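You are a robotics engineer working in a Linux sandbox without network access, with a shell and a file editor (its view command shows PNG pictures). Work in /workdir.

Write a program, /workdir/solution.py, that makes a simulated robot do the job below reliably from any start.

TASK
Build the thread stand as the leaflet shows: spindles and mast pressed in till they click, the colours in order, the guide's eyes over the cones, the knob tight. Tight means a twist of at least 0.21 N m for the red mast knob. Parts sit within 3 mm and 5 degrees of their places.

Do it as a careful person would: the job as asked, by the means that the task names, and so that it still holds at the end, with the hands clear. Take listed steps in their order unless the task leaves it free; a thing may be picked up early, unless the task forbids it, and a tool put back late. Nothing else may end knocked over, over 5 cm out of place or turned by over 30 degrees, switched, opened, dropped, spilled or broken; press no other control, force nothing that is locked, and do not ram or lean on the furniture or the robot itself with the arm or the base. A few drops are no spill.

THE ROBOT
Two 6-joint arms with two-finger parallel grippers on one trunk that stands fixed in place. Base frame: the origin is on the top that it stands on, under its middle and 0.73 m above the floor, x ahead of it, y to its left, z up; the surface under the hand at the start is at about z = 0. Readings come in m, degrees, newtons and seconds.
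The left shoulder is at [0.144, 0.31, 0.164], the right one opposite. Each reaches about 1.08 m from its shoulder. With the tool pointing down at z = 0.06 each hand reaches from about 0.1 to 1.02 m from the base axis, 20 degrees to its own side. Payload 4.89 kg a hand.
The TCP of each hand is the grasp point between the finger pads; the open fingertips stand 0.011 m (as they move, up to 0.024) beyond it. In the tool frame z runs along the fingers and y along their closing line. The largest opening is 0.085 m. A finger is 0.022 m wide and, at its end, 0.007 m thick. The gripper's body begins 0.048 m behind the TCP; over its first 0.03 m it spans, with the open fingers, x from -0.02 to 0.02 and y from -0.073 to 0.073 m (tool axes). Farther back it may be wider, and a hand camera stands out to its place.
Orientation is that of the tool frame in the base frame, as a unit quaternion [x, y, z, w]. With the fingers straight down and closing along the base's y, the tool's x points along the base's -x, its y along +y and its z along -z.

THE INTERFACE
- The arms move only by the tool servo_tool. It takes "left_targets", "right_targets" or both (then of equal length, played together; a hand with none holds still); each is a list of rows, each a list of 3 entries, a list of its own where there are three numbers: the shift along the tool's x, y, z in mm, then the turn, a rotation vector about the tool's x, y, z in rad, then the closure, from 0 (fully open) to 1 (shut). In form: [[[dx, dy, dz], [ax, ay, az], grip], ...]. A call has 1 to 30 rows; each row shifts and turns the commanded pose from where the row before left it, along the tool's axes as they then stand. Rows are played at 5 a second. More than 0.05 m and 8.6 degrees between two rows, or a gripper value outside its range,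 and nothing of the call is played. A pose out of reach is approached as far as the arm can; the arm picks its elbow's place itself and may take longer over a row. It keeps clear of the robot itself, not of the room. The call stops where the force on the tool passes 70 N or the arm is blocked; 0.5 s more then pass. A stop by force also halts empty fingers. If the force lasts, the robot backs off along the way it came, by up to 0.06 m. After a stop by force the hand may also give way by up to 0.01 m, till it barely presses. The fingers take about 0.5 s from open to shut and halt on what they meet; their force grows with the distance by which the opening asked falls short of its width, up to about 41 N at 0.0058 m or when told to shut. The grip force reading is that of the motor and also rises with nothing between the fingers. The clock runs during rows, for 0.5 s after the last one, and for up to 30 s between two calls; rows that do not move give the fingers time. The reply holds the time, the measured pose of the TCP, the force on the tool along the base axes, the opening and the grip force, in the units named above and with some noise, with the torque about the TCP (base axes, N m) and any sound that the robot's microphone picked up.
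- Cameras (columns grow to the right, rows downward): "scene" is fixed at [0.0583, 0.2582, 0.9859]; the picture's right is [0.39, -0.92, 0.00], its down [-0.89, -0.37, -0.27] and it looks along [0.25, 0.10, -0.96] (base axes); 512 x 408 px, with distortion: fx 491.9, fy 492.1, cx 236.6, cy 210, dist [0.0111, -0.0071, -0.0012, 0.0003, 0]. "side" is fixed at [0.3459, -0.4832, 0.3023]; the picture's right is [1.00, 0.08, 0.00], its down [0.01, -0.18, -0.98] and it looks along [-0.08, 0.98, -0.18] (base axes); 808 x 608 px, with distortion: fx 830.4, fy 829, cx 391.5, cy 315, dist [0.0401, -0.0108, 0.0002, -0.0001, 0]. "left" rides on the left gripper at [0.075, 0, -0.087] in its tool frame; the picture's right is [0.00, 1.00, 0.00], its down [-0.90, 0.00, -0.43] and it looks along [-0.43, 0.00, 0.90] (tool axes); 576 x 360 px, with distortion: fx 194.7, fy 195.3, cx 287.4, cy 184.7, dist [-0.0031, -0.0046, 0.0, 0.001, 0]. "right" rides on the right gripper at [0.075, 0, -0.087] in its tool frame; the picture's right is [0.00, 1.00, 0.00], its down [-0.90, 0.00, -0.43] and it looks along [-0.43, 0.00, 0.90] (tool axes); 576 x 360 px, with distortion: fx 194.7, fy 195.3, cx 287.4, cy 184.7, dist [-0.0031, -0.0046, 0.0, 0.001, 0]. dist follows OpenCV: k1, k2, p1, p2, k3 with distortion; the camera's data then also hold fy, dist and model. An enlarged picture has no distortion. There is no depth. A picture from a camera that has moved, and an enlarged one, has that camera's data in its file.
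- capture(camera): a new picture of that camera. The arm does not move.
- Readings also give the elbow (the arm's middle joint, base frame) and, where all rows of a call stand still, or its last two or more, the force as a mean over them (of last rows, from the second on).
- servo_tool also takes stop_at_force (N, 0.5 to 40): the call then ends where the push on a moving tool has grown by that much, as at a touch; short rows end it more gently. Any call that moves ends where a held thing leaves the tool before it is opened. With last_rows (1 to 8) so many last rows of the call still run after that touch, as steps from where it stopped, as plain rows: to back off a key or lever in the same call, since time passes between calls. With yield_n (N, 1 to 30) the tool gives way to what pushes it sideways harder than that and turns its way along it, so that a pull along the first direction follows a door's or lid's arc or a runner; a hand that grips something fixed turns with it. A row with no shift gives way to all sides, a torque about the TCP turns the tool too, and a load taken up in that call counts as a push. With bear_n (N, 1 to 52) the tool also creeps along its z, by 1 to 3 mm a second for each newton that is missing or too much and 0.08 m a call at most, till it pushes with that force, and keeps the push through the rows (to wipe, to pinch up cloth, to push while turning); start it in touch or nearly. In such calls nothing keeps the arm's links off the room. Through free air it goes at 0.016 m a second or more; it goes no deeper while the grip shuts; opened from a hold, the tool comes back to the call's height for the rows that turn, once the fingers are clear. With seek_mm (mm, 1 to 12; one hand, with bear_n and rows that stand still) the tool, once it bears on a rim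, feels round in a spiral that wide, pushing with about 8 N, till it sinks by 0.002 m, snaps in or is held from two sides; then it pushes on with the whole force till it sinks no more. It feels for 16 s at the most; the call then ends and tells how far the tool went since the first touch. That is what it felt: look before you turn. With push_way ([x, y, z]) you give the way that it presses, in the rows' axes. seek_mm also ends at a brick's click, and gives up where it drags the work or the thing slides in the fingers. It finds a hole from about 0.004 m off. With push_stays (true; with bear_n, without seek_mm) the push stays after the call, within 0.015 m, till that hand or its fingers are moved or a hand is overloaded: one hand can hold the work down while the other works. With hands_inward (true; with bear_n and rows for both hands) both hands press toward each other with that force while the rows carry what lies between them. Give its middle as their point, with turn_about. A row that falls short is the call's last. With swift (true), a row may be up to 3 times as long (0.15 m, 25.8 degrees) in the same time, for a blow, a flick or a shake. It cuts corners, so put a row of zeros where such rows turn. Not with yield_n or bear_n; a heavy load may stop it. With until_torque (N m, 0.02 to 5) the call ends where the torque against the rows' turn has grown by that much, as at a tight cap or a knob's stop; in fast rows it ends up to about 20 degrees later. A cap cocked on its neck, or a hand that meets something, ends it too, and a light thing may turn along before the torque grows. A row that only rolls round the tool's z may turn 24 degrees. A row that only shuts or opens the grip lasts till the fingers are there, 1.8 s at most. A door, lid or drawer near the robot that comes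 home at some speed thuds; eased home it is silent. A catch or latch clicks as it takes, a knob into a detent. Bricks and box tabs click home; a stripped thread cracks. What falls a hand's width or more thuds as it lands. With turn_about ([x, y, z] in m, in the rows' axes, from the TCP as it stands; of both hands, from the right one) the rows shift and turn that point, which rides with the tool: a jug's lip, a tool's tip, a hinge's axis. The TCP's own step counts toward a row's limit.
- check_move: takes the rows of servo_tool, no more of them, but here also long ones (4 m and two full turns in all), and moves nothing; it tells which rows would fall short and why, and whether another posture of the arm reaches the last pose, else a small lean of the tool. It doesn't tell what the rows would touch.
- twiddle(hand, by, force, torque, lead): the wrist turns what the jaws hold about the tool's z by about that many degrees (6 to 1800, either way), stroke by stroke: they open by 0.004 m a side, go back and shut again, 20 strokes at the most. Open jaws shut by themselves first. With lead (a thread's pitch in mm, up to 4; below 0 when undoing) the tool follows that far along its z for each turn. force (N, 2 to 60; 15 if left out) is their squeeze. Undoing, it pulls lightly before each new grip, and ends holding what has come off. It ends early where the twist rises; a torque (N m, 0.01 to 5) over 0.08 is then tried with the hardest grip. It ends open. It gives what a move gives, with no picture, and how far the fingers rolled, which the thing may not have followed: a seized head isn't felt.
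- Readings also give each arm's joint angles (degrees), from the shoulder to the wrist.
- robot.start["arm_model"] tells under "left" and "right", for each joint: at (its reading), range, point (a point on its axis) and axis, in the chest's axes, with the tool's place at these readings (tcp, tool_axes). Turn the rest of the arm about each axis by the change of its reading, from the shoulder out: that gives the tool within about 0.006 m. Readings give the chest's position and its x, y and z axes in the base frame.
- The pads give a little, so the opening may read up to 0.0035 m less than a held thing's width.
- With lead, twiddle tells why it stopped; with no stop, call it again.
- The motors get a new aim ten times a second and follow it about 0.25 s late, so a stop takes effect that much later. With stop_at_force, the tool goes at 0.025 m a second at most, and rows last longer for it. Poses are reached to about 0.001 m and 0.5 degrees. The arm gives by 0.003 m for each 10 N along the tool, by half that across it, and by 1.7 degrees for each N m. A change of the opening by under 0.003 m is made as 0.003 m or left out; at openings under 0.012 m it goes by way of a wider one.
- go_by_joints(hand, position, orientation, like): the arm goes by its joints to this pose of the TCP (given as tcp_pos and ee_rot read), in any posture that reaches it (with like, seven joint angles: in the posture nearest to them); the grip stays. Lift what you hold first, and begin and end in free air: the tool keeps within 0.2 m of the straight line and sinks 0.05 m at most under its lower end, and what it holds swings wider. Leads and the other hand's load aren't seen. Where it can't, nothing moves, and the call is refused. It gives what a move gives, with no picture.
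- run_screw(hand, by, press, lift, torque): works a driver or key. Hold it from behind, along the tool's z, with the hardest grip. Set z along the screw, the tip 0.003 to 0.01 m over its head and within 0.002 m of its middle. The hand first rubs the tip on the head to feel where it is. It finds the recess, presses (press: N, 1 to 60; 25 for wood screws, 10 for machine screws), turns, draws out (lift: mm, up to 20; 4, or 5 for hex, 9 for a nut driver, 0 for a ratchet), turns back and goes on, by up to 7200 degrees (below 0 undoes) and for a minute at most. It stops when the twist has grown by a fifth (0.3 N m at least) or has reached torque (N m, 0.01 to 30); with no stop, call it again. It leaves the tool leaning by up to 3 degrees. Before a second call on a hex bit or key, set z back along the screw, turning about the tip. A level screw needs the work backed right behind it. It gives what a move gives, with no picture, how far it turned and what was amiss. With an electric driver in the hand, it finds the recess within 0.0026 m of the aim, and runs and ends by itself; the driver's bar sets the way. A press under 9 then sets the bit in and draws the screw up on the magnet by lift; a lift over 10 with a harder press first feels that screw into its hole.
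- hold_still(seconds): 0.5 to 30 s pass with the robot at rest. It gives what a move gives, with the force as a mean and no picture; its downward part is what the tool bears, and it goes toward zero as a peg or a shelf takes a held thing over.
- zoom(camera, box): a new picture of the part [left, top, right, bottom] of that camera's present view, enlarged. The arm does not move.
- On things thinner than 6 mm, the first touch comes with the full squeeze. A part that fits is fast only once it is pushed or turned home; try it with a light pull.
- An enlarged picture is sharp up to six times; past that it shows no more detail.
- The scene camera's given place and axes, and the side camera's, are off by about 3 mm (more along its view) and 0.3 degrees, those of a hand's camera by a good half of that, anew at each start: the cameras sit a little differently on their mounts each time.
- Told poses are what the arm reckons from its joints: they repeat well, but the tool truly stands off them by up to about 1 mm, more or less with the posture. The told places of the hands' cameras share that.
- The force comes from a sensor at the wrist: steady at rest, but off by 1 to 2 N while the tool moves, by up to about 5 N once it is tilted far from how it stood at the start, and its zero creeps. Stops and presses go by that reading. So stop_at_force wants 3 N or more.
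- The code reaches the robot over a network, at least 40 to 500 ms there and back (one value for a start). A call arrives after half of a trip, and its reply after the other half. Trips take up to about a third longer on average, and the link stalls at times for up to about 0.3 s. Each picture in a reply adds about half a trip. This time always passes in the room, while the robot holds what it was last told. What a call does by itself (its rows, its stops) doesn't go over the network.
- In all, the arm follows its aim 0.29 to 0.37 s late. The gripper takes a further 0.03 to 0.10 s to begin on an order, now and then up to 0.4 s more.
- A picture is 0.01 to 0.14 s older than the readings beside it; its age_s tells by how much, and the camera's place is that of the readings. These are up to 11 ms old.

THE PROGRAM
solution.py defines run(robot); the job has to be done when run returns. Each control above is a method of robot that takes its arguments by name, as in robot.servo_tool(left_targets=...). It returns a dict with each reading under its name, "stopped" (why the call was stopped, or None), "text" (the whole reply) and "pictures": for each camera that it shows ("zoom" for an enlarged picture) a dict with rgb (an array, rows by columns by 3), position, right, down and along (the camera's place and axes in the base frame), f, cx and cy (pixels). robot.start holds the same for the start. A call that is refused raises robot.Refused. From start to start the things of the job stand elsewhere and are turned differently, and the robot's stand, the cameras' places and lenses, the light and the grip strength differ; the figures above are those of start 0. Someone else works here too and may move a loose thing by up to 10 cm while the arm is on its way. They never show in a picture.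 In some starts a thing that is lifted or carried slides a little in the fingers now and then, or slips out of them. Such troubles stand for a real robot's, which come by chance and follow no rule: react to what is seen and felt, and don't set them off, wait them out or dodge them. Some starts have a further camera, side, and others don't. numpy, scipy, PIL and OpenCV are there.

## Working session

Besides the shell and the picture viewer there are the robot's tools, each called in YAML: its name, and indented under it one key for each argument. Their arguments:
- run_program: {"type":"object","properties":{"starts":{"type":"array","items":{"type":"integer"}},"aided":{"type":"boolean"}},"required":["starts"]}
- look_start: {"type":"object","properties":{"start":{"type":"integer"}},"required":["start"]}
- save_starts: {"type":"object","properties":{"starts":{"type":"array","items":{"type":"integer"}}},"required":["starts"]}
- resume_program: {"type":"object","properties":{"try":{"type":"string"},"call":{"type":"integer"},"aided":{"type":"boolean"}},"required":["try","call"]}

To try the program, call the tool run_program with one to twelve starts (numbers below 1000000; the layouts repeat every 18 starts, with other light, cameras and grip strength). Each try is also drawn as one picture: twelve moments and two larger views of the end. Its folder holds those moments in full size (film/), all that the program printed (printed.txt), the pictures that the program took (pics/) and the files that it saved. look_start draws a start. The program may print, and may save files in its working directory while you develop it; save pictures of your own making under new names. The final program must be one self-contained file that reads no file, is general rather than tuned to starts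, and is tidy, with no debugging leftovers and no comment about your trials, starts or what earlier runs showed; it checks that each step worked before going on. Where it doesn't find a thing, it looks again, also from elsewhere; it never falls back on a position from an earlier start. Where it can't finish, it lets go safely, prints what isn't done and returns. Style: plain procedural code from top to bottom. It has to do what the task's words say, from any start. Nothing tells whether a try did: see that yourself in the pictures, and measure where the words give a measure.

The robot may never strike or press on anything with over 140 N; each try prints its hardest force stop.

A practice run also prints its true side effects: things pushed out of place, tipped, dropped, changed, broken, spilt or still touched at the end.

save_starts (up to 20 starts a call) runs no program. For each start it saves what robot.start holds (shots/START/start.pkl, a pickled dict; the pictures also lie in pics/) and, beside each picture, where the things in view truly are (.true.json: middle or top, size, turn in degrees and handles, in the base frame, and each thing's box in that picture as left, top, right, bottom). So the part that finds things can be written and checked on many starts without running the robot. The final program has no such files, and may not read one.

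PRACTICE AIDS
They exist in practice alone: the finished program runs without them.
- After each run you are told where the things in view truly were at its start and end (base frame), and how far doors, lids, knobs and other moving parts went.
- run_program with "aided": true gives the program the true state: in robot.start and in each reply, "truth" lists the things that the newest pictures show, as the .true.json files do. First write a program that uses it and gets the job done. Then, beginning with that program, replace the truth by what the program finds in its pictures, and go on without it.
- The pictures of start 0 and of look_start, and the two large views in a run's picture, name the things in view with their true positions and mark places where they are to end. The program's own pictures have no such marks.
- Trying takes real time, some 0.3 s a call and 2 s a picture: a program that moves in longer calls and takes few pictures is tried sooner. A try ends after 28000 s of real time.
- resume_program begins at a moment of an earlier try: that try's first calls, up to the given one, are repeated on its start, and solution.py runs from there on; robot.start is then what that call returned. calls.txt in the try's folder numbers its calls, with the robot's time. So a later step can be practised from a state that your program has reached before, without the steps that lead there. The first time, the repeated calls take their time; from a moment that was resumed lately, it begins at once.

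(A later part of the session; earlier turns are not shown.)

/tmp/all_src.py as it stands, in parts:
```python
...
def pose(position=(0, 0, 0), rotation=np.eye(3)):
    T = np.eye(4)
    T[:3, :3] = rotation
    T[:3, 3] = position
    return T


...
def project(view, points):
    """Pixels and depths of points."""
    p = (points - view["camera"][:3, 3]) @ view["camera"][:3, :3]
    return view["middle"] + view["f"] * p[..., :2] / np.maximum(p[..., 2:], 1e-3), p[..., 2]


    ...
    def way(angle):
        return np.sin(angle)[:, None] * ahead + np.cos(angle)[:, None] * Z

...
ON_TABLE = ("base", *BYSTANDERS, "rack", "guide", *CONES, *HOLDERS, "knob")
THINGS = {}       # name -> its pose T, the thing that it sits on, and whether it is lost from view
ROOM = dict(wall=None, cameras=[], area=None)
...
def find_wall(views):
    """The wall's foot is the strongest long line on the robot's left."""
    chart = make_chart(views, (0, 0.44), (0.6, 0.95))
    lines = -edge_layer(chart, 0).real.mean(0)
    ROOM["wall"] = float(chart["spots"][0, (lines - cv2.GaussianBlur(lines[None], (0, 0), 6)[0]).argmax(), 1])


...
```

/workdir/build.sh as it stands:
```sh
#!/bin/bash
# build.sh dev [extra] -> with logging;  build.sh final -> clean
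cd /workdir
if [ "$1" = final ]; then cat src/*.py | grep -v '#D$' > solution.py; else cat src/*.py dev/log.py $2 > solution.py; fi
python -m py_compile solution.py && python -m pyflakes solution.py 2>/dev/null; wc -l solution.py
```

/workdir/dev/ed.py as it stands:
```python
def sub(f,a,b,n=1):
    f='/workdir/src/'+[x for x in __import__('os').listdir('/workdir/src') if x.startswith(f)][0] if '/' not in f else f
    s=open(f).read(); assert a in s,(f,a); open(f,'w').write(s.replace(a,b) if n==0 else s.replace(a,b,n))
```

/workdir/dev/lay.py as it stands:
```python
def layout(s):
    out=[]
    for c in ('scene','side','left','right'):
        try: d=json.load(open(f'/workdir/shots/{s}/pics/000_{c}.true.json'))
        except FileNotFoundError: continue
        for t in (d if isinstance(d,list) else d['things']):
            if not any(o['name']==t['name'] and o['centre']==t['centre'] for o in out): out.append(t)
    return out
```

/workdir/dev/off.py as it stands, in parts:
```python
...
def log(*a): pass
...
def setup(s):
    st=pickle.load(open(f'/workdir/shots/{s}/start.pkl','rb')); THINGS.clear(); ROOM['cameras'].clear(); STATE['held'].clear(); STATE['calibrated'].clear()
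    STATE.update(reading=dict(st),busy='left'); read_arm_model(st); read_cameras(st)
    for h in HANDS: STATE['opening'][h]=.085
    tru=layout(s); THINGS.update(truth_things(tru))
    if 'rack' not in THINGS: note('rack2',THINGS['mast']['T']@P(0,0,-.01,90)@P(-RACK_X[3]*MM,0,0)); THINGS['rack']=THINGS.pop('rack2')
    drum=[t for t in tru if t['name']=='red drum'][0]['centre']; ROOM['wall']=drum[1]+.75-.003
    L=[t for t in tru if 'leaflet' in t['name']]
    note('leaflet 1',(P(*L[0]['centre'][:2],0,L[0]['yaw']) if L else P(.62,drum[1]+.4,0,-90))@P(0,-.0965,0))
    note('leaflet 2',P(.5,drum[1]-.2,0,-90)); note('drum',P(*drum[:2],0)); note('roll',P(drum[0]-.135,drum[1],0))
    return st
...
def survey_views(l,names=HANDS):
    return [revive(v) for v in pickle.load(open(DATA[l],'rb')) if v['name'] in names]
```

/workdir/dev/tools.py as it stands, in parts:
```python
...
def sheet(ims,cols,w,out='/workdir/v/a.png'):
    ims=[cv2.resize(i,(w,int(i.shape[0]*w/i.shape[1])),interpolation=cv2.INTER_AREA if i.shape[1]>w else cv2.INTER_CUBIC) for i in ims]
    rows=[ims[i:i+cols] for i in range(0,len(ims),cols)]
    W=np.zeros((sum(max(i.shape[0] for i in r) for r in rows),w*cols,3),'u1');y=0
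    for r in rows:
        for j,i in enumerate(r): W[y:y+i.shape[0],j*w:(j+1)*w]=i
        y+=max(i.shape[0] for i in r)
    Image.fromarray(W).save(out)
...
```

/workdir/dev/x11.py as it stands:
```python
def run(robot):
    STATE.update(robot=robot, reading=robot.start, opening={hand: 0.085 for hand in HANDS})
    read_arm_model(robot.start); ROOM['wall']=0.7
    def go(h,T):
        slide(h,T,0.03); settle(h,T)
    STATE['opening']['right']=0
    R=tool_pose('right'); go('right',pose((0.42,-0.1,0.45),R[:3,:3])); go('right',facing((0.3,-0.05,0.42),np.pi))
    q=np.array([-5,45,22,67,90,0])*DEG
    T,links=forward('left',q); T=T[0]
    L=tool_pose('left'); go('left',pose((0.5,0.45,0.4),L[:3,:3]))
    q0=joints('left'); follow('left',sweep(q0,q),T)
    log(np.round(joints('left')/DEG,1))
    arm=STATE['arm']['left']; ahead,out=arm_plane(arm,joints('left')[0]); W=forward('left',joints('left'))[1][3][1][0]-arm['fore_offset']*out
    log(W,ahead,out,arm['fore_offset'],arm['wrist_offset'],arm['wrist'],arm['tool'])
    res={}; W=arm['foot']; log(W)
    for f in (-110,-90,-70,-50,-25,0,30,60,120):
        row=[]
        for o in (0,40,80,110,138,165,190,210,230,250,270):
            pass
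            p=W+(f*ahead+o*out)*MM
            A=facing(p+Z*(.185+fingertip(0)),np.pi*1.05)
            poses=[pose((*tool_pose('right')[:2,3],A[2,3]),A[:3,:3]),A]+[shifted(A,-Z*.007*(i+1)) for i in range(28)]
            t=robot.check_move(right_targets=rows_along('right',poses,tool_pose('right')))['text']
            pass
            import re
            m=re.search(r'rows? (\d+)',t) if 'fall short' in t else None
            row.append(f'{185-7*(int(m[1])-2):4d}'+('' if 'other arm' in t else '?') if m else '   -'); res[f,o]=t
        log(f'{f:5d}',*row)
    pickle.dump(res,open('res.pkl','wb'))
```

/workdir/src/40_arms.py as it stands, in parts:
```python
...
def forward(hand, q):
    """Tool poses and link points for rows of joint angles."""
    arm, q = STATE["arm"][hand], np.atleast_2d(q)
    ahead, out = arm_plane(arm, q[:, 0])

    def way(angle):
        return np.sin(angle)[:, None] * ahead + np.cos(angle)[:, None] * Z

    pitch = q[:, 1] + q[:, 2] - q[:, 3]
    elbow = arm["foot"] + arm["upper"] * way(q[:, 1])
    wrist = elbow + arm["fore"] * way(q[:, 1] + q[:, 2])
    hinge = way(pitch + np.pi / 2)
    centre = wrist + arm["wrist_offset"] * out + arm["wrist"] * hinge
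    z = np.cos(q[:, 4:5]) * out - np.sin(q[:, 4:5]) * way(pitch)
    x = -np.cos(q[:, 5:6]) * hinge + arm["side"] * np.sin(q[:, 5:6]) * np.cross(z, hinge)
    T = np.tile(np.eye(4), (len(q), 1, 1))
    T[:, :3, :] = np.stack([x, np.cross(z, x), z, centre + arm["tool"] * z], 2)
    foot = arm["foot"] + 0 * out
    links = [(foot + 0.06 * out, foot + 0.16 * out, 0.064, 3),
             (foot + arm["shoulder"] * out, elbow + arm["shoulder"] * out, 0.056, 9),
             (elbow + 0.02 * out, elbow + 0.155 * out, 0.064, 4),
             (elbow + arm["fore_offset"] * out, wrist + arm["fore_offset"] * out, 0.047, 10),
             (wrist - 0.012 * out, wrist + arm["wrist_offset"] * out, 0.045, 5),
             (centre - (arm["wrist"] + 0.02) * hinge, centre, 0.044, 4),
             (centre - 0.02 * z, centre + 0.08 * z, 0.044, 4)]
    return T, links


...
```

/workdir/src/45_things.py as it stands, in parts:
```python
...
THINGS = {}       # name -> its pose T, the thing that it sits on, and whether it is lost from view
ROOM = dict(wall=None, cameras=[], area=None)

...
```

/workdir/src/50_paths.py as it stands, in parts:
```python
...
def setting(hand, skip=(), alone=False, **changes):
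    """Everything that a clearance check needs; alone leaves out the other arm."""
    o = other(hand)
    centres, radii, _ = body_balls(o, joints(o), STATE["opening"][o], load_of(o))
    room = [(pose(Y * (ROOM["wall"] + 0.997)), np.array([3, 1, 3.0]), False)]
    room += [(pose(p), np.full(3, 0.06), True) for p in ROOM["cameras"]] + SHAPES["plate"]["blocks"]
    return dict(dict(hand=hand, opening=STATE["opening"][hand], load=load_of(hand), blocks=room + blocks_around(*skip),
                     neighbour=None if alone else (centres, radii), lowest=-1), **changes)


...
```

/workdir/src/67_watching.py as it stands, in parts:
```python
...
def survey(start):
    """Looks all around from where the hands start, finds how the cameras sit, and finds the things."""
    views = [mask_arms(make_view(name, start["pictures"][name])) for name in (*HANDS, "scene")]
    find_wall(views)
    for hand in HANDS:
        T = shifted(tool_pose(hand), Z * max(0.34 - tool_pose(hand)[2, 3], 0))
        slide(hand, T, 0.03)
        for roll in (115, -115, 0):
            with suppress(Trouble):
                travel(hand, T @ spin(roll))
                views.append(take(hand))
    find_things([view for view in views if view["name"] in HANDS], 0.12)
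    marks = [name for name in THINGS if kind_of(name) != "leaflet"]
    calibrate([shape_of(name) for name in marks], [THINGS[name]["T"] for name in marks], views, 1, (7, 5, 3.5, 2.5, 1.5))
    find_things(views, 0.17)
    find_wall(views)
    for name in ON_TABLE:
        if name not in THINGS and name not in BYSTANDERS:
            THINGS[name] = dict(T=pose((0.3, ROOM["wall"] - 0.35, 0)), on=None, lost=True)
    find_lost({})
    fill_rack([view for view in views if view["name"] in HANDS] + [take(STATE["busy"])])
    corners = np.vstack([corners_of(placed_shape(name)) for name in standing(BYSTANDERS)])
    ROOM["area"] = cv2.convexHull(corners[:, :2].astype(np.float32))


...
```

View /workdir/v/b.png

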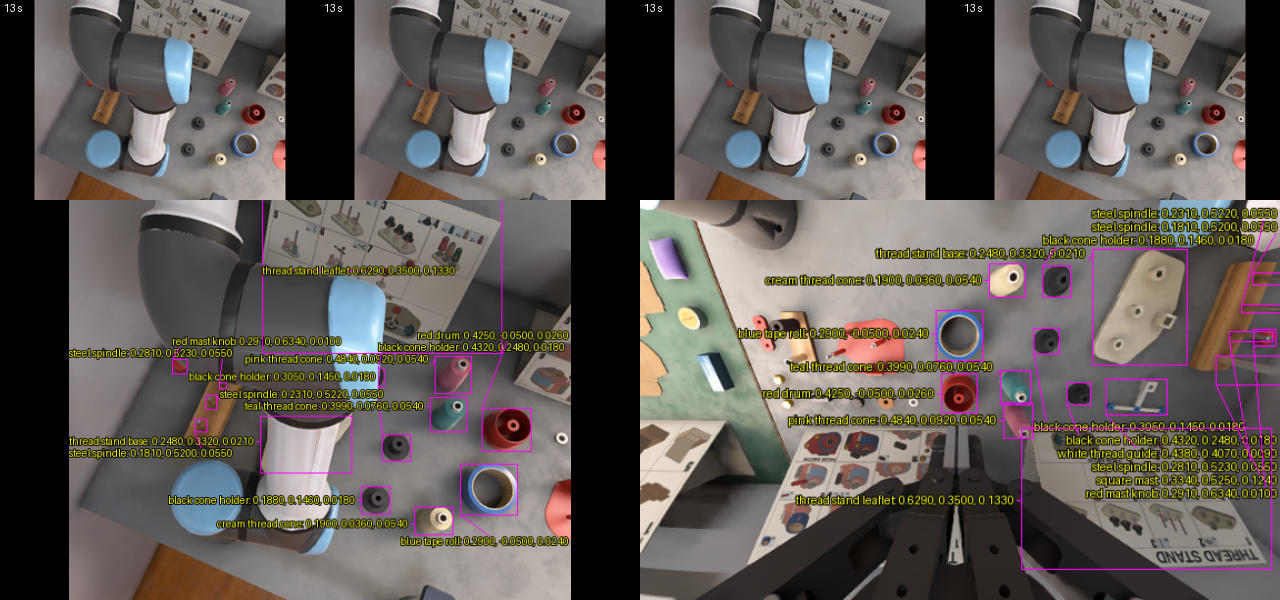

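```bash
cd /workdir && cat > /tmp/q.py <<'EOF'
exec(open('/workdir/dev/off.py').read())
ims=[]
for l in (0,1):
    st=setup(l); V=survey_views(l)
    best=sorted(V,key=lambda v:-v['camera'][0,2])[:2]
    for v in best:
        im=np.clip(v['image']*1.3,0,255).astype('u1').copy()
        for x,c in ((.7,(255,0,0)),(.8,(0,255,0)),(.9,(0,0,255))):
            p,d=project(v,np.array([[x,y,0] for y in np.arange(-.8,.75,.05)]))
            for a in p[d>.05]: cv2.circle(im,tuple(np.round(a).astype(int).tolist()),1,c,-1)
        ims.append(im)
sheet(ims,2,700)
EOF
python /tmp/q.py
```

```text
(no output)
```

View /workdir/v/a.png

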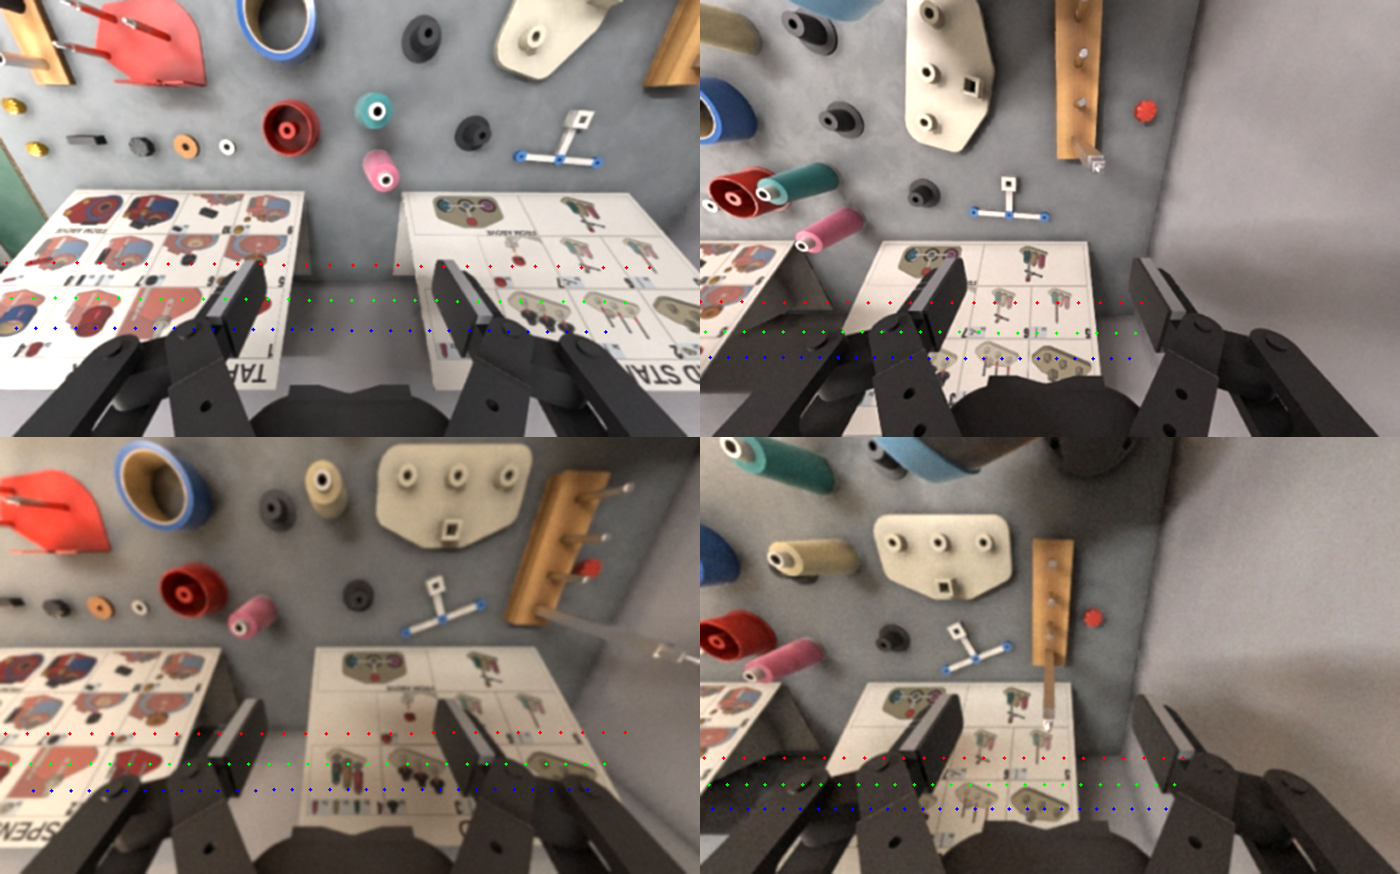

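```bash
cd /workdir && python - <<'EOF'
exec(open('/workdir/dev/ed.py').read())
sub('45','ROOM = dict(wall=None, cameras=[], area=None)','ROOM = dict(wall=None, back=0.68, cameras=[], area=None)      # y of the left wall, x of the back wall')
sub('50','''    room = [(pose(Y * (ROOM["wall"] + 0.997)), np.array([3, 1, 3.0]), False)]
''','''    room = [(pose(Y * (ROOM["wall"] + 0.997)), np.array([3, 1, 3.0]), False),
            (pose(X * (ROOM["back"] + 1)), np.array([1, 3, 3.0]), False)]
''')
sub('67','''    find_wall(views)
    for name in ON_TABLE:''','''    find_wall(views)
    ROOM["back"] = max([THINGS[name]["T"][0, 3] + 0.205 for name in THINGS if "leaflet" in name], default=ROOM["back"])
    for name in ON_TABLE:''')
sub('./dev/off.py',"ROOM['wall']=drum[1]+.75-.003","ROOM['wall']=drum[1]+.75-.003; ROOM['back']=drum[0]+.312")
sub('40','''             (wrist - 0.012 * out, wrist + arm["wrist_offset"] * out, 0.045, 5),''','''             (wrist + 0.005 * out + 0.016 * way(q[:, 1] + q[:, 2]), wrist + 0.005 * out - 0.08 * way(q[:, 1] + q[:, 2]), 0.066, 4),
             (wrist + 0.04 * out, wrist + arm["wrist_offset"] * out, 0.044, 4),''')
s=open('/workdir/dev/x11.py').read()
a,b=s.index("    q=np.array"),s.index("    log(np.round(joints")
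s=s[:a]+s[b:]
s=s.replace("(-110,-90,-70,-50,-25,0,30,60,120)","(-25,0,25,45,60,75,90,105)").replace("(0,40,80,110,138,165,190,210,230,250,270)","(110,138,165,190,210,230,245,260,275)").replace("(0.3,-0.05,0.42)","(0.25,0.12,0.38)")
open('/workdir/dev/x11.py','w').write(s)
EOF
./build.sh dev dev/x11.py
```

```text
2041 solution.py
```

run_program:
  starts: [0]
  aided: true

```text
start 0: the program ran to its end; ended at 22 s after 76 calls; force stops 0; side effects: none; picture: runs/023_start0/film.png
truly, at the start (base frame, m): thread stand base middle [0.248, 0.332, 0.021], turned -16.0 degrees; black cone holder middle [0.188, 0.146, 0.018], turned 24.0 degrees; pink thread cone middle [0.484, 0.092, 0.054], turned 87.0 degrees; black cone holder middle [0.305, 0.145, 0.018], turned -95.0 degrees; cream thread cone middle [0.19, 0.036, 0.054], turned 170.0 degrees; black cone holder middle [0.432, 0.248, 0.018], turned -164.0 degrees; teal thread cone middle [0.399, 0.076, 0.054], turned 32.0 degrees; white thread guide middle [0.438, 0.407, 0.009], turned 86.0 degrees; steel spindle middle [0.181, 0.52, 0.055], turned -88.0 degrees; steel spindle middle [0.231, 0.522, 0.055], turned -88.0 degrees; steel spindle middle [0.281, 0.523, 0.055], turned -88.0 degrees; square mast middle [0.334, 0.525, 0.124], turned -88.0 degrees; red mast knob middle [0.291, 0.634, 0.01], turned -128.0 degrees; red drum middle [0.425, -0.05, 0.026], turned -90.0 degrees; spindle block middle [0.256, 0.522, 0.017], turned -88.0 degrees; blue tape roll middle [0.29, -0.05, 0.024], turned -90.0 degrees
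truly, at the end (base frame, m): thread stand base middle [0.248, 0.332, 0.021], turned -16.0 degrees; black cone holder middle [0.188, 0.146, 0.018], turned 24.0 degrees; pink thread cone middle [0.484, 0.092, 0.054], turned 87.0 degrees; black cone holder middle [0.305, 0.145, 0.018], turned -95.0 degrees; cream thread cone middle [0.19, 0.036, 0.054], turned 170.0 degrees; black cone holder middle [0.432, 0.248, 0.018], turned -164.0 degrees; teal thread cone middle [0.399, 0.076, 0.054], turned 32.0 degrees; white thread guide middle [0.438, 0.407, 0.009], turned 86.0 degrees; steel spindle middle [0.181, 0.52, 0.055], turned -88.0 degrees; steel spindle middle [0.231, 0.522, 0.055], turned -88.0 degrees; steel spindle middle [0.281, 0.523, 0.055], turned -88.0 degrees; square mast middle [0.334, 0.525, 0.124], turned -88.0 degrees; red mast knob middle [0.291, 0.634, 0.01], turned -128.0 degrees; spindle block middle [0.256, 0.522, 0.017], turned -88.0 degrees; thread stand leaflet middle [0.629, 0.35, 0.133], turned -90.0 degrees; blue tape roll middle [0.29, -0.05, 0.024], turned -90.0 degrees
```

```bash
cd /workdir && grep -v -e TRUE -e "#" runs/023*/log.txt | cut -c1-120
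```

```text
[-37.3 -36.8 118.8  82.   89.9 -37.4]
[0.16613447 0.50102898 0.5588695 ] [ 0.79547348  0.6059884  -0.        ] [ 0.6059884  -0.79547348 -0.        ] 0.0070117
[0.0599 0.4201 0.164 ]
  -25  108  122  115  108   94   66   31    3    -
    0  101  108  108  101   87   45   10    -    -
   25   87  101   94   87   59    3  -11    -    -
   45  185  185  185   59   31    3  -11    -    -
   60  185  185  185  185   10   -4  -11    -    -
   75  185  185  185  185   -4  -11    -    -    -
   90  185  185  185  185  178    -    -    -    -
  105  185  185  185  185  185    -    -    -    -
```

```bash
cd /workdir; wc -l src/*; cat build.sh fk.sh; cat src/40_arms.py
```

```text
  178 src/10_geometry.py
   35 src/20_shapes.py
  225 src/30_vision.py
  182 src/40_arms.py
  106 src/45_things.py
  279 src/50_paths.py
   96 src/60_looking.py
   71 src/65_search.py
   72 src/66_finding.py
  145 src/67_watching.py
  139 src/70_grips.py
  260 src/80_handling.py
   87 src/85_fastening.py
   91 src/90_job.py
 1966 total
#!/bin/bash
# build.sh dev [extra] -> with logging;  build.sh final -> clean
cd /workdir
if [ "$1" = final ]; then cat src/*.py | grep -v '#D$' > solution.py; else cat src/*.py dev/log.py $2 > solution.py; fi
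python -m py_compile solution.py && python -m pyflakes solution.py 2>/dev/null; wc -l solution.py
#!/bin/bash
export OMP_NUM_THREADS=1 OPENBLAS_NUM_THREADS=1; cd /workdir
(timeout 560 python dev/fake.py 0 1 2 3 4 5 6 7 8 > /tmp/f1.txt 2>&1 &  timeout 560 python dev/fake.py 9 10 11 12 13 14 15 16 17 > /tmp/f2.txt 2>&1; wait); cat /tmp/f1.txt /tmp/f2.txt | cut -c1-${1:-300}


# ---------------------------------------------------------------- the arms: kinematics and bodies

STATE = dict(robot=None, reading=None, arm={}, opening={}, aim={}, held={}, busy="left", calibrated=set(), heard="",
             berth=0.022, mishaps=[])


def read_arm_model(start):
    for hand in HANDS:
        model = start["arm_model"][hand]
        p = np.array(model["point"])[[0, 1, 3, 4, 5, 6]]
        tcp, across = np.array(model["tcp"]), np.array(model["axis"][1])
        out = across * np.sign(across @ (p[1] - p[0]))
        STATE["arm"][hand] = dict(
            foot=p[0] + start["chest position"], side=np.sign(p[0][1]), shoulder=out @ (p[1] - p[0]),
            fore_offset=out @ (p[2] - p[0]), wrist_offset=out @ (p[4] - p[0]),
            upper=np.linalg.norm(np.cross(p[2] - p[1], out)), fore=np.linalg.norm(p[3] - p[2]),
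            wrist=abs((p[5] - p[4]) @ np.array(model["axis"][5])),
            tool=(tcp - p[4]) @ np.array(model["tool_axes"])[:, 2],
            limits=np.array(model["range"])[[0, 1, 3, 4, 5, 6]] * DEG)
    SHAPES.update(posts=fixed_posts(), plate=at(bar(196, 60, 80, 110), -23))
    SHAPES["robot"] = join(SHAPES["posts"], SHAPES["plate"])


def joints(hand):
    return np.array(STATE["reading"][hand + "_joint angles"])[[0, 1, 3, 4, 5, 6]] * DEG


def tool_pose(hand):
    r = STATE["reading"]
    return pose(r[hand + "_tcp_pos"], Rotation.from_quat(r[hand + "_ee_rot"]).as_matrix())


def arm_plane(arm, pan):
    """The level direction in which an arm points, and the one in which its shoulder sticks out."""
    heading = -arm["side"] * pan
    return (np.stack([np.cos(heading), np.sin(heading), 0 * pan], -1),
            arm["side"] * np.stack([np.sin(heading), -np.cos(heading), 0 * pan], -1))


def forward(hand, q):
    """Tool poses and link points for rows of joint angles."""
    arm, q = STATE["arm"][hand], np.atleast_2d(q)
    ahead, out = arm_plane(arm, q[:, 0])

    def way(angle):
        return np.sin(angle)[:, None] * ahead + np.cos(angle)[:, None] * Z

    pitch = q[:, 1] + q[:, 2] - q[:, 3]
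    elbow = arm["foot"] + arm["upper"] * way(q[:, 1])
    wrist = elbow + arm["fore"] * way(q[:, 1] + q[:, 2])
    hinge = way(pitch + np.pi / 2)
    centre = wrist + arm["wrist_offset"] * out + arm["wrist"] * hinge
    z = np.cos(q[:, 4:5]) * out - np.sin(q[:, 4:5]) * way(pitch)
    x = -np.cos(q[:, 5:6]) * hinge + arm["side"] * np.sin(q[:, 5:6]) * np.cross(z, hinge)
    T = np.tile(np.eye(4), (len(q), 1, 1))
    T[:, :3, :] = np.stack([x, np.cross(z, x), z, centre + arm["tool"] * z], 2)
    foot = arm["foot"] + 0 * out
    links = [(foot + 0.06 * out, foot + 0.16 * out, 0.064, 3),
             (foot + arm["shoulder"] * out, elbow + arm["shoulder"] * out, 0.056, 9),
             (elbow + 0.02 * out, elbow + 0.155 * out, 0.064, 4),
             (elbow + arm["fore_offset"] * out, wrist + arm["fore_offset"] * out, 0.047, 10),
             (wrist + 0.005 * out + 0.016 * way(q[:, 1] + q[:, 2]), wrist + 0.005 * out - 0.08 * way(q[:, 1] + q[:, 2]), 0.066, 4),
             (wrist + 0.04 * out, wrist + arm["wrist_offset"] * out, 0.044, 4),
             (centre - (arm["wrist"] + 0.02) * hinge, centre, 0.044, 4),
             (centre - 0.02 * z, centre + 0.08 * z, 0.044, 4)]
    return T, links


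def solve_joints(hand, T):
    """The joint angles, in the posture that the arms start in, for a tool pose; None if it is out of reach."""
    arm, z = STATE["arm"][hand], T[:3, 2]
    centre = T[:3, 3] - arm["tool"] * z - arm["foot"]
    level = np.hypot(centre[0], centre[1])
    if level < arm["wrist_offset"] + 0.02:
        return None
    pan = -arm["side"] * np.arctan2(centre[1], centre[0]) - np.arcsin(arm["wrist_offset"] / level)
    ahead, out = arm_plane(arm, pan)
    pitch = np.arctan2(-z @ ahead, -z[2])
    hinge = np.cos(pitch) * ahead - np.sin(pitch) * Z
    wrist = centre - arm["wrist"] * hinge
    r, h = wrist @ ahead, wrist[2]
    cosine = (r * r + h * h - arm["upper"] ** 2 - arm["fore"] ** 2) / (2 * arm["upper"] * arm["fore"])
    if abs(cosine) > 1:
        return None
    elbow = np.arccos(cosine)
    lift = np.arctan2(r, h) - np.arctan2(arm["fore"] * np.sin(elbow), arm["upper"] + arm["fore"] * cosine)
    q = np.array([pan, lift, elbow, lift + elbow - pitch, np.arccos(np.clip(z @ out, -1, 1)),
                  np.arctan2(arm["side"] * T[:3, 0] @ np.cross(z, hinge), -T[:3, 0] @ hinge)])
    return q if within_limits(hand, q) else None


def safe_limits(hand):
    """The joints' ranges, kept off their ends and off the stretched arm and the straight wrist."""
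    limits = STATE["arm"][hand]["limits"] + [4 * DEG, -4 * DEG]
    limits[2], limits[4] = (20 * DEG, 157 * DEG), (20 * DEG, 160 * DEG)
    return limits


def within_limits(hand, q):
    limits = safe_limits(hand)
    return bool(((q >= limits[:, 0]) & (q <= limits[:, 1])).all())


def fingertip(opening):
    """How far the fingertips stand beyond the TCP; they swing forward as they close."""
    return np.sqrt(0.05715 ** 2 - (opening / 2 - 0.0052) ** 2) - 0.0328


def gripper_balls(opening):
    """The gripper as balls (x, y, z, radius) in the tool frame."""
    half, tip = opening / 2 / MM, fingertip(opening) / MM
    low, high = np.array([half + 21, tip - 50]), np.array([min(55 + half / 3, 61), -63 - 0.55 * half])
    balls = [(0, 0, -120, 41), (0, 0, -142, 41), (82, 0, -99, 20), (52, 0, -120, 13),
             (-44, 0, -91, 17), (-44, 0, -111, 17)]
    for s in (-1, 1):
        balls += [(0, s * 13, -67, 20), (0, s * 22, -86, 22)]
        balls += [(0, s * y, z, 15) for share in (0.33, 0.66, 1) for y, z in [low + share * (high - low)]]
        for t in (-1, 1):
            balls += [(t * 9, s * (half + 3.5), tip - 2, 2.5), (t * 7, s * (half + 7), tip - 47, 12),
                      (t * 4, s * low[0], low[1], 11)]
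            balls += [(t * 5, s * (half + 6.5), tip - back, 6.5) for back in (8, 19, 30)]
    return np.array(balls, float) * MM


def surface_balls(s):
    """Small balls all over a shape's blocks."""
    balls = []
    for frame, half, is_round in s["blocks"]:
        x, y, z = (np.linspace(-h, h, 2 + int(h / 0.009)) for h in half)
        a = np.linspace(0, 2 * np.pi, 4 + int(half[0] / 0.003), endpoint=False)
        rim = (np.stack([np.cos(a), np.sin(a)], 1) * half[0] if is_round else
               [(u, v) for u in x for v in y if abs(u) == half[0] or abs(v) == half[1]])
        balls += list(apply(frame, [(u, v, w) for u, v in rim for w in z]))
    return np.c_[balls, np.full(len(balls), MM)]


def body_balls(hand, q, opening, load=None):
    """Centres (rows, balls, 3) and radii of an arm's balls, and the link that each belongs to.

    Links 0 to 6 run from the shoulder to the wrist; 7 is the gripper and 8 its load (kind, pose in the tool).
    """
    T, links = forward(hand, q)
    groups = [gripper_balls(opening)]
    if load is not None:
        balls = surface_balls(SHAPES[load[0]])
        groups.append(np.c_[apply(load[1], balls[:, :3]), balls[:, 3]])
    centres = [a[:, None] + np.linspace(0, 1, n)[:, None] * (b - a)[:, None] for a, b, _, n in links]
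    centres += [g[:, :3] @ T[:, :3, :3].transpose(0, 2, 1) + T[:, None, :3, 3] for g in groups]
    radii = [np.full(n, r) for _, _, r, n in links] + [g[:, 3] for g in groups]
    return (np.concatenate(centres, 1), np.concatenate(radii),
            np.concatenate([np.full(len(r), i) for i, r in enumerate(radii)]))


def fixed_posts():
    """The arms' feet, and the trunk with its pole."""
    feet = [at(join(taper(76, 0, 76, 100), taper(62, 100, 62, 240)), *arm["foot"][:2] / MM)
            for arm in STATE["arm"].values()]
    pole = moved(taper(30, 0, 30, 1000), pose((-0.008, 0, 0.1), turn(Y, -12.5 * DEG)))
    return join(*feet, taper(56, 0, 56, 85), pole)


def block_gaps(centres, blocks):
    """The distance of each point to the nearest of these boxes and cylinders."""
    gaps = np.full(centres.shape[:-1], 1.0)
    for frame, half, is_round in blocks:
        d = np.abs((centres - frame[:3, 3]) @ frame[:3, :3])
        if is_round:
            a, b, c = np.hypot(d[..., 0], d[..., 1]) - half[0], -1.0, d[..., 2] - half[2]
        else:
            a, b, c = d[..., 0] - half[0], d[..., 1] - half[1], d[..., 2] - half[2]
        outside = np.sqrt(np.maximum(a, 0) ** 2 + np.maximum(b, 0) ** 2 + np.maximum(c, 0) ** 2)
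        gaps = np.minimum(gaps, outside + np.minimum(np.maximum(np.maximum(a, b), c), 0))
    return gaps


def ball_gaps(centres, radii, others, other_radii):
    """For each row, the least gap between two sets of balls."""
    squares = ((centres ** 2).sum(-1)[:, :, None] + (others ** 2).sum(-1)[:, None]
               - 2 * centres @ others.transpose(0, 2, 1))
    return (np.sqrt(np.maximum(squares, 0)) - radii[:, None] - other_radii).min((1, 2))
```

```bash
cd /workdir; cat src/50_paths.py
```

```text
# ---------------------------------------------------------------- clearance and paths

RANDOM = np.random.default_rng(0)


def cruise():
    """Hands and loads travel above this height: over everything low, and over the mast while its place is unknown."""
    return 0.125 if "mast" in standing() or hand_with("mast") else 0.26


def load_of(hand):
    load = STATE["held"].get(hand)
    return load and (kind_of(load["name"]), load["grip"])


def setting(hand, skip=(), alone=False, **changes):
    """Everything that a clearance check needs; alone leaves out the other arm."""
    o = other(hand)
    centres, radii, _ = body_balls(o, joints(o), STATE["opening"][o], load_of(o))
    room = [(pose(Y * (ROOM["wall"] + 0.997)), np.array([3, 1, 3.0]), False),
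            (pose(X * (ROOM["back"] + 1)), np.array([1, 3, 3.0]), False)]
    room += [(pose(p), np.full(3, 0.06), True) for p in ROOM["cameras"]] + SHAPES["plate"]["blocks"]
    return dict(dict(hand=hand, opening=STATE["opening"][hand], load=load_of(hand), blocks=room + blocks_around(*skip),
                     neighbour=None if alone else (centres, radii), lowest=-1), **changes)


def clearance(scene, q):
    """For each row of joint angles, the least room to spare around the arm, its gripper and its load."""
    centres, radii, link = body_balls(scene["hand"], q, scene["opening"], scene["load"])
    heights, hand = centres[..., 2] - radii, link >= 7
    wide = radii + np.select([link == 8, link == 7], [0.002, 0.026], 0.014)     # the robot keeps this far from itself
    berth = np.where((link >= 3) & (link <= 5), STATE["berth"], 0)              # extra room for the forearm and wrist
    rooms = [(block_gaps(centres, scene["blocks"]) - radii - berth).min(1),
             (heights * np.where(radii < 0.007, 4, 1)).min(1),                  # fingertips may come near the table
             np.where(heights[:, hand].min(1) < scene["lowest"], -1, 1),
             (block_gaps(centres[:, link >= 2], SHAPES["posts"]["blocks"]) - wide[link >= 2]).min(1),
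             ball_gaps(centres[:, link >= 5], wide[link >= 5], centres[:, link <= 1], radii[link <= 1]),
             ball_gaps(centres[:, hand], wide[hand], centres[:, link == 3], radii[link == 3])]
    if scene["neighbour"] is not None:
        rooms.append(ball_gaps(centres, wide, *scene["neighbour"]))
    return np.min(rooms, 0)


def lowest_point(scene, q):
    centres, radii, link = body_balls(scene["hand"], q, scene["opening"], scene["load"])
    return (centres[..., 2] - radii)[:, link >= 7].min()


def straight(hand, *poses, step=0.012):
    """Joint angles along straight lines through tool poses; None if a piece is out of reach."""
    path = [solve_joints(hand, poses[0])]
    for A, B in zip(poses, poses[1:]):
        n = 1 + int(max(distance(A, B) / step, angle_between(A, B) * 0.15 / step))
        path += [solve_joints(hand, between(A, B, (i + 1) / n)) for i in range(n)]
    if any(q is None for q in path) or np.abs(np.diff(path, axis=0)).max(initial=0) > 25 * DEG:
        return None


def sweep(q0, q1):
    """Joint angles from q0 to q1 in steps of about a centimetre at the hand."""
    n = 1 + int(np.linalg.norm((q1 - q0) * [0.7, 0.7, 0.6, 0.4, 0.4, 0.12]) / 0.014)
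    return np.linspace(q0, q1, n + 1)


def is_clear(scene, path, margin):
    return all(clearance(scene, piece).min() >= margin for piece in (path[len(path) // 8::6], path) if len(piece))


def way_out(scene, q, margin):
    """A short way from q up to cruising height and this much room; it never comes nearer to things than it starts."""
    hand, room, T = scene["hand"], clearance(scene, q)[0], forward(scene["hand"], q)[0][0]

    def lack(room_there, q_there):
        return max(margin - room_there, 0) + 0.06 * max(cruise() - lowest_point(scene, q_there), 0)

    best = lack(room, q), room, np.array([q])
    outward = unit((T[:3, 3] - STATE["arm"][hand]["foot"]) * [1, 1, 0])
    for far in (0.02, 0.04, 0.07, 0.1, 0.13, 0.17):
        for way in (Z, -T[:3, 2], unit(Z + outward), outward, unit(Z - Y), unit(Z - X), unit(Z - outward)):
            path = straight(hand, T, shifted(T, far * way)) if best[0] > 0 else None
            rooms = clearance(scene, path) if path is not None else [-1]
            if min(rooms) >= min(room, 0.006) - MM and lack(rooms[-1], path[-1]) < max(best[0] - MM, 1e-6):
                best = lack(rooms[-1], path[-1]), rooms[-1], path
    return best[1:]


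def search_path(scene, q0, q1, margin):
    """Grows a tree from each end till the two meet, then cuts the corners."""
    limits = safe_limits(scene["hand"])
    low = np.maximum(np.minimum(q0, q1) - 0.7, limits[:, 0])
    high = np.minimum(np.maximum(q0, q1) + 0.7, limits[:, 1])
    trees = [[[q0]], [[q1]]]
    for attempt in range(300):
        goal, branches = RANDOM.uniform(low, high), [None, None]
        for side in (attempt % 2, 1 - attempt % 2):
            branch = min(trees[side], key=lambda b: np.linalg.norm((b[-1] - goal) * [1, 1, 1, 0.6, 0.6, 0.2]))
            steps = sweep(branch[-1], goal)[::2]
            blocked = np.flatnonzero(clearance(scene, steps) < margin)
            if len(blocked) and blocked[0] < 4:
                break
            goal = steps[blocked[0] - 2] if len(blocked) else goal
            branches[side] = branch + [goal]
            trees[side].append(branches[side])
        if None not in branches and np.allclose(branches[0][-1], branches[1][-1]):
            corners = branches[0] + branches[1][-2::-1]
            path = np.vstack([sweep(a, b) for a, b in zip(corners, corners[1:])])
            for _ in range(25):
                i, j = np.sort(RANDOM.integers(len(path), size=2))
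                if is_clear(scene, sweep(path[i], path[j]), margin):
                    path = np.vstack([path[:i], sweep(path[i], path[j]), path[j + 1:]])
            return path
    return None


def plan_path(scene, q0, q1):
    """Joint angles along a clear way: straight if it can be, else over the things, else around them."""
    hand = scene["hand"]
    T0, T1 = forward(hand, [q0, q1])[0]
    direct = straight(hand, T0, T1) if distance(T0, T1) < 0.15 else None
    ends = clearance(scene, [q0, q1]).min()
    if direct is not None and is_clear(scene, direct, np.clip(ends - 2 * MM, min(ends, 3 * MM) - 1e-4, 0.015)):
        return direct
    for wish in (0.02, 0.008):
        (room0, first), (room1, last) = way_out(scene, q0, wish), way_out(scene, q1, wish)
        margin = min(room0, room1, wish) - MM
        if margin < 0:
            return None
        a, b = first[-1], last[-1]
        above = dict(scene, lowest=min(cruise(), lowest_point(scene, [a, b])) - 0.005)
        ends = forward(hand, [a, b])[0]
        ways = [[a, b]]
        for height in np.arange(min(ends[:, 2, 3]) + 0.04, 0.56, 0.05):
            for bulge in (0, 0.08):
                raised = [solve_joints(hand, shifted(T, Z * max(height - T[2, 3], 0) + bulge * unit(
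                    (T[:3, 3] - STATE["arm"][hand]["foot"]) * [1, 1, 0]))) for T in ends]
                if raised[0] is not None and raised[1] is not None:
                    ways.append([a, *raised, b])
        paths = (np.vstack([sweep(u, v) for u, v in zip(way, way[1:])]) for way in ways)
        path = next((p for p in paths if is_clear(above, p, margin)), None)
        if path is None:
            path = search_path(above, a, b, margin)
        if path is not None:
            return np.vstack([first, path, last[::-1]])
    return None


# ---------------------------------------------------------------- moving

def call(control, **arguments):
    reply = getattr(STATE["robot"], control)(**arguments)
    if "t" in reply:
        STATE["reading"] = reply
    STATE["heard"] += " ".join(row for row in reply["text"].splitlines() if row.startswith("heard"))
    log_call(control, arguments, reply)  #D
    return reply


def rows_along(hand, poses, start):
    closure = 1.0 if hand in STATE["held"] else float(np.clip(1 - STATE["opening"][hand] / 0.085, 0, 1))
    steps = [inverse(A) @ B for A, B in zip([start] + list(poses), poses)]
    return [[(step[:3, 3] / MM).tolist(), rotvec(step[:3, :3]).tolist(), closure] for step in steps]


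def in_reach(hand, paths):
    """Whether the robot itself agrees that the arm can go along these paths, one after the other."""
    counts = [min(len(path), 2 + int(18 * len(path) / sum(map(len, paths)))) for path in paths]
    stops = np.vstack([path[np.linspace(0, len(path) - 1, n + 1).astype(int)[1:]] for path, n in zip(paths, counts)])
    try:
        rows = rows_along(hand, list(forward(hand, stops)[0]), tool_pose(hand))
        return "fall short" not in call("check_move", **{hand + "_targets": rows})["text"]
    except STATE["robot"].Refused:
        return True


def aimed(hand):
    """Where the motors aim: near the last goal, unless the tool stands well off that."""
    T = tool_pose(hand)
    aim = STATE["aim"].get(hand, T)
    return between(aim, T, 0.3) if distance(aim, T) < 1.2 * MM and angle_between(aim, T) < DEG else T


def play(hand, poses, **options):
    """Sends the tool through poses, one a row; returns the last reply."""
    rows = rows_along(hand, poses, aimed(hand))
    STATE["aim"][hand], leaning = poses[-1], "leant on" in STATE["reading"].get("text", "")
    for first in range(0, len(rows), 30):
        reply = call("servo_tool", **{hand + "_targets": rows[first:first + 30]}, **options)
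        load = STATE["held"].get(hand)
        if load and ("left the tool" in (reply["stopped"] or "") or reply[hand + "_width"] < 0.4 * load["width"]):
            THINGS[load["name"]] = dict(T=tool_pose(hand) @ load["grip"], on=None, lost=True)
            del STATE["held"][hand]
            raise Trouble(f"the {load['name']} is not between the fingers")
        if "leant on" in reply["text"] and not leaning:
            STATE["berth"] += 0.01
            reply = dict(reply, stopped="the arm touched something")
        if reply["stopped"]:
            break
    return reply


def follow(hand, path, goal):
    """Plays a path of joint angles, easing in and out."""
    T = forward(hand, path)[0]
    turns = Rotation.from_matrix(T[:-1, :3, :3].transpose(0, 2, 1) @ T[1:, :3, :3]).magnitude()
    cost = np.maximum.reduce([np.linalg.norm(np.diff(T[:, :3, 3], axis=0), axis=1) / 0.036, turns / (7.5 * DEG),
                              np.abs(np.diff(path, axis=0)).max(1) / (10 * DEG)])
    marks = np.r_[0, np.cumsum(cost + 1e-9)]
    weights = np.r_[0.35, 0.7, np.ones(int(np.ceil(max(marks[-1] - 2.1, 0)))), 0.7, 0.35]
    stops = np.cumsum(weights) / weights.sum() * marks[-1]
    poses = list(forward(hand, np.stack([np.interp(stops, marks, angle) for angle in path.T], 1))[0])
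    reply = play(hand, poses[:-1] + [goal])
    if reply["stopped"] or distance(tool_pose(hand), goal) > 0.012:
        raise Trouble(f"the {hand} arm did not get through ({reply['stopped']})")


def path_to(scene, start, goal):
    q0, q1 = solve_joints(scene["hand"], start), solve_joints(scene["hand"], goal)
    return None if q1 is None else plan_path(scene, joints(scene["hand"]) if q0 is None else q0, q1)


def travel(hand, goal):
    """Takes the tool to a pose along a clear way."""
    path = path_to(setting(hand), tool_pose(hand), goal)
    if path is None:
        raise Trouble(f"no clear way for the {hand} arm")
    follow(hand, path, goal)


def slide(hand, goal, step=0.02, **options):
    """Takes the tool straight to a pose, in rows of at most this length."""
    start = aimed(hand)
    n = 1 + int(max(distance(start, goal) / step, angle_between(start, goal) / (5 * DEG)))
    return play(hand, [between(start, goal, (i + 1) / n) for i in range(n)], **options)


def settle(hand, goal):
    """Slides to a pose through free air and corrects what is left of the way."""
    for near in (0.5, 1.2, 1.2):
        if distance(tool_pose(hand), goal) < near * MM and angle_between(tool_pose(hand), goal) < near * DEG:
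            break
        if slide(hand, goal)["stopped"]:
            raise Trouble(f"the {hand} arm was stopped")


def set_fingers(hand, opening):
    STATE["opening"][hand] = opening
    return play(hand, [aimed(hand)])


def facing(position, heading, tilt=0):
    """A tool pose with the fingers down, the camera toward this heading, and the fingertips swung toward it."""
    return pose(position, turn(Z, heading + np.pi) @ turn(Y, tilt) @ np.diag([-1.0, 1, -1]))


def make_way(hand, poses):
    """Parks the other arm well away from where this one is to work."""
    STATE["busy"], idle, scene = hand, other(hand), setting(other(hand))
    angles = [q for T in poses for q in [solve_joints(hand, T)] if q is not None]
    centres, radii, _ = body_balls(hand, angles, 0.085, load_of(hand))

    def gap(q):
        return ball_gaps(centres, radii, *body_balls(idle, q, scene["opening"], scene["load"])[:2]).min()

    if gap(joints(idle)) > 0.08:
        return
    places = []
    for heading, out, height in product(np.arange(-75, 76, 15) * DEG, (0.3, 0.42), (0.38, 0.5, 0.64)):
        T = facing(STATE["arm"][idle]["foot"] + [out * np.cos(heading), out * np.sin(heading), 0], heading + np.pi)
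        T[2, 3] = height
        q = solve_joints(idle, T)
        if q is not None and abs(T[1, 3]) < 0.52 and clearance(scene, q)[0] > 0.02:
            places.append((min(gap(q), 0.2) - 0.01 * np.abs(q - joints(idle)).sum(), T))
    for _, T in sorted(places, key=lambda place: -place[0])[:4]:
        path = path_to(scene, tool_pose(idle), T)
        if path is not None:
            return follow(idle, path, T)
```

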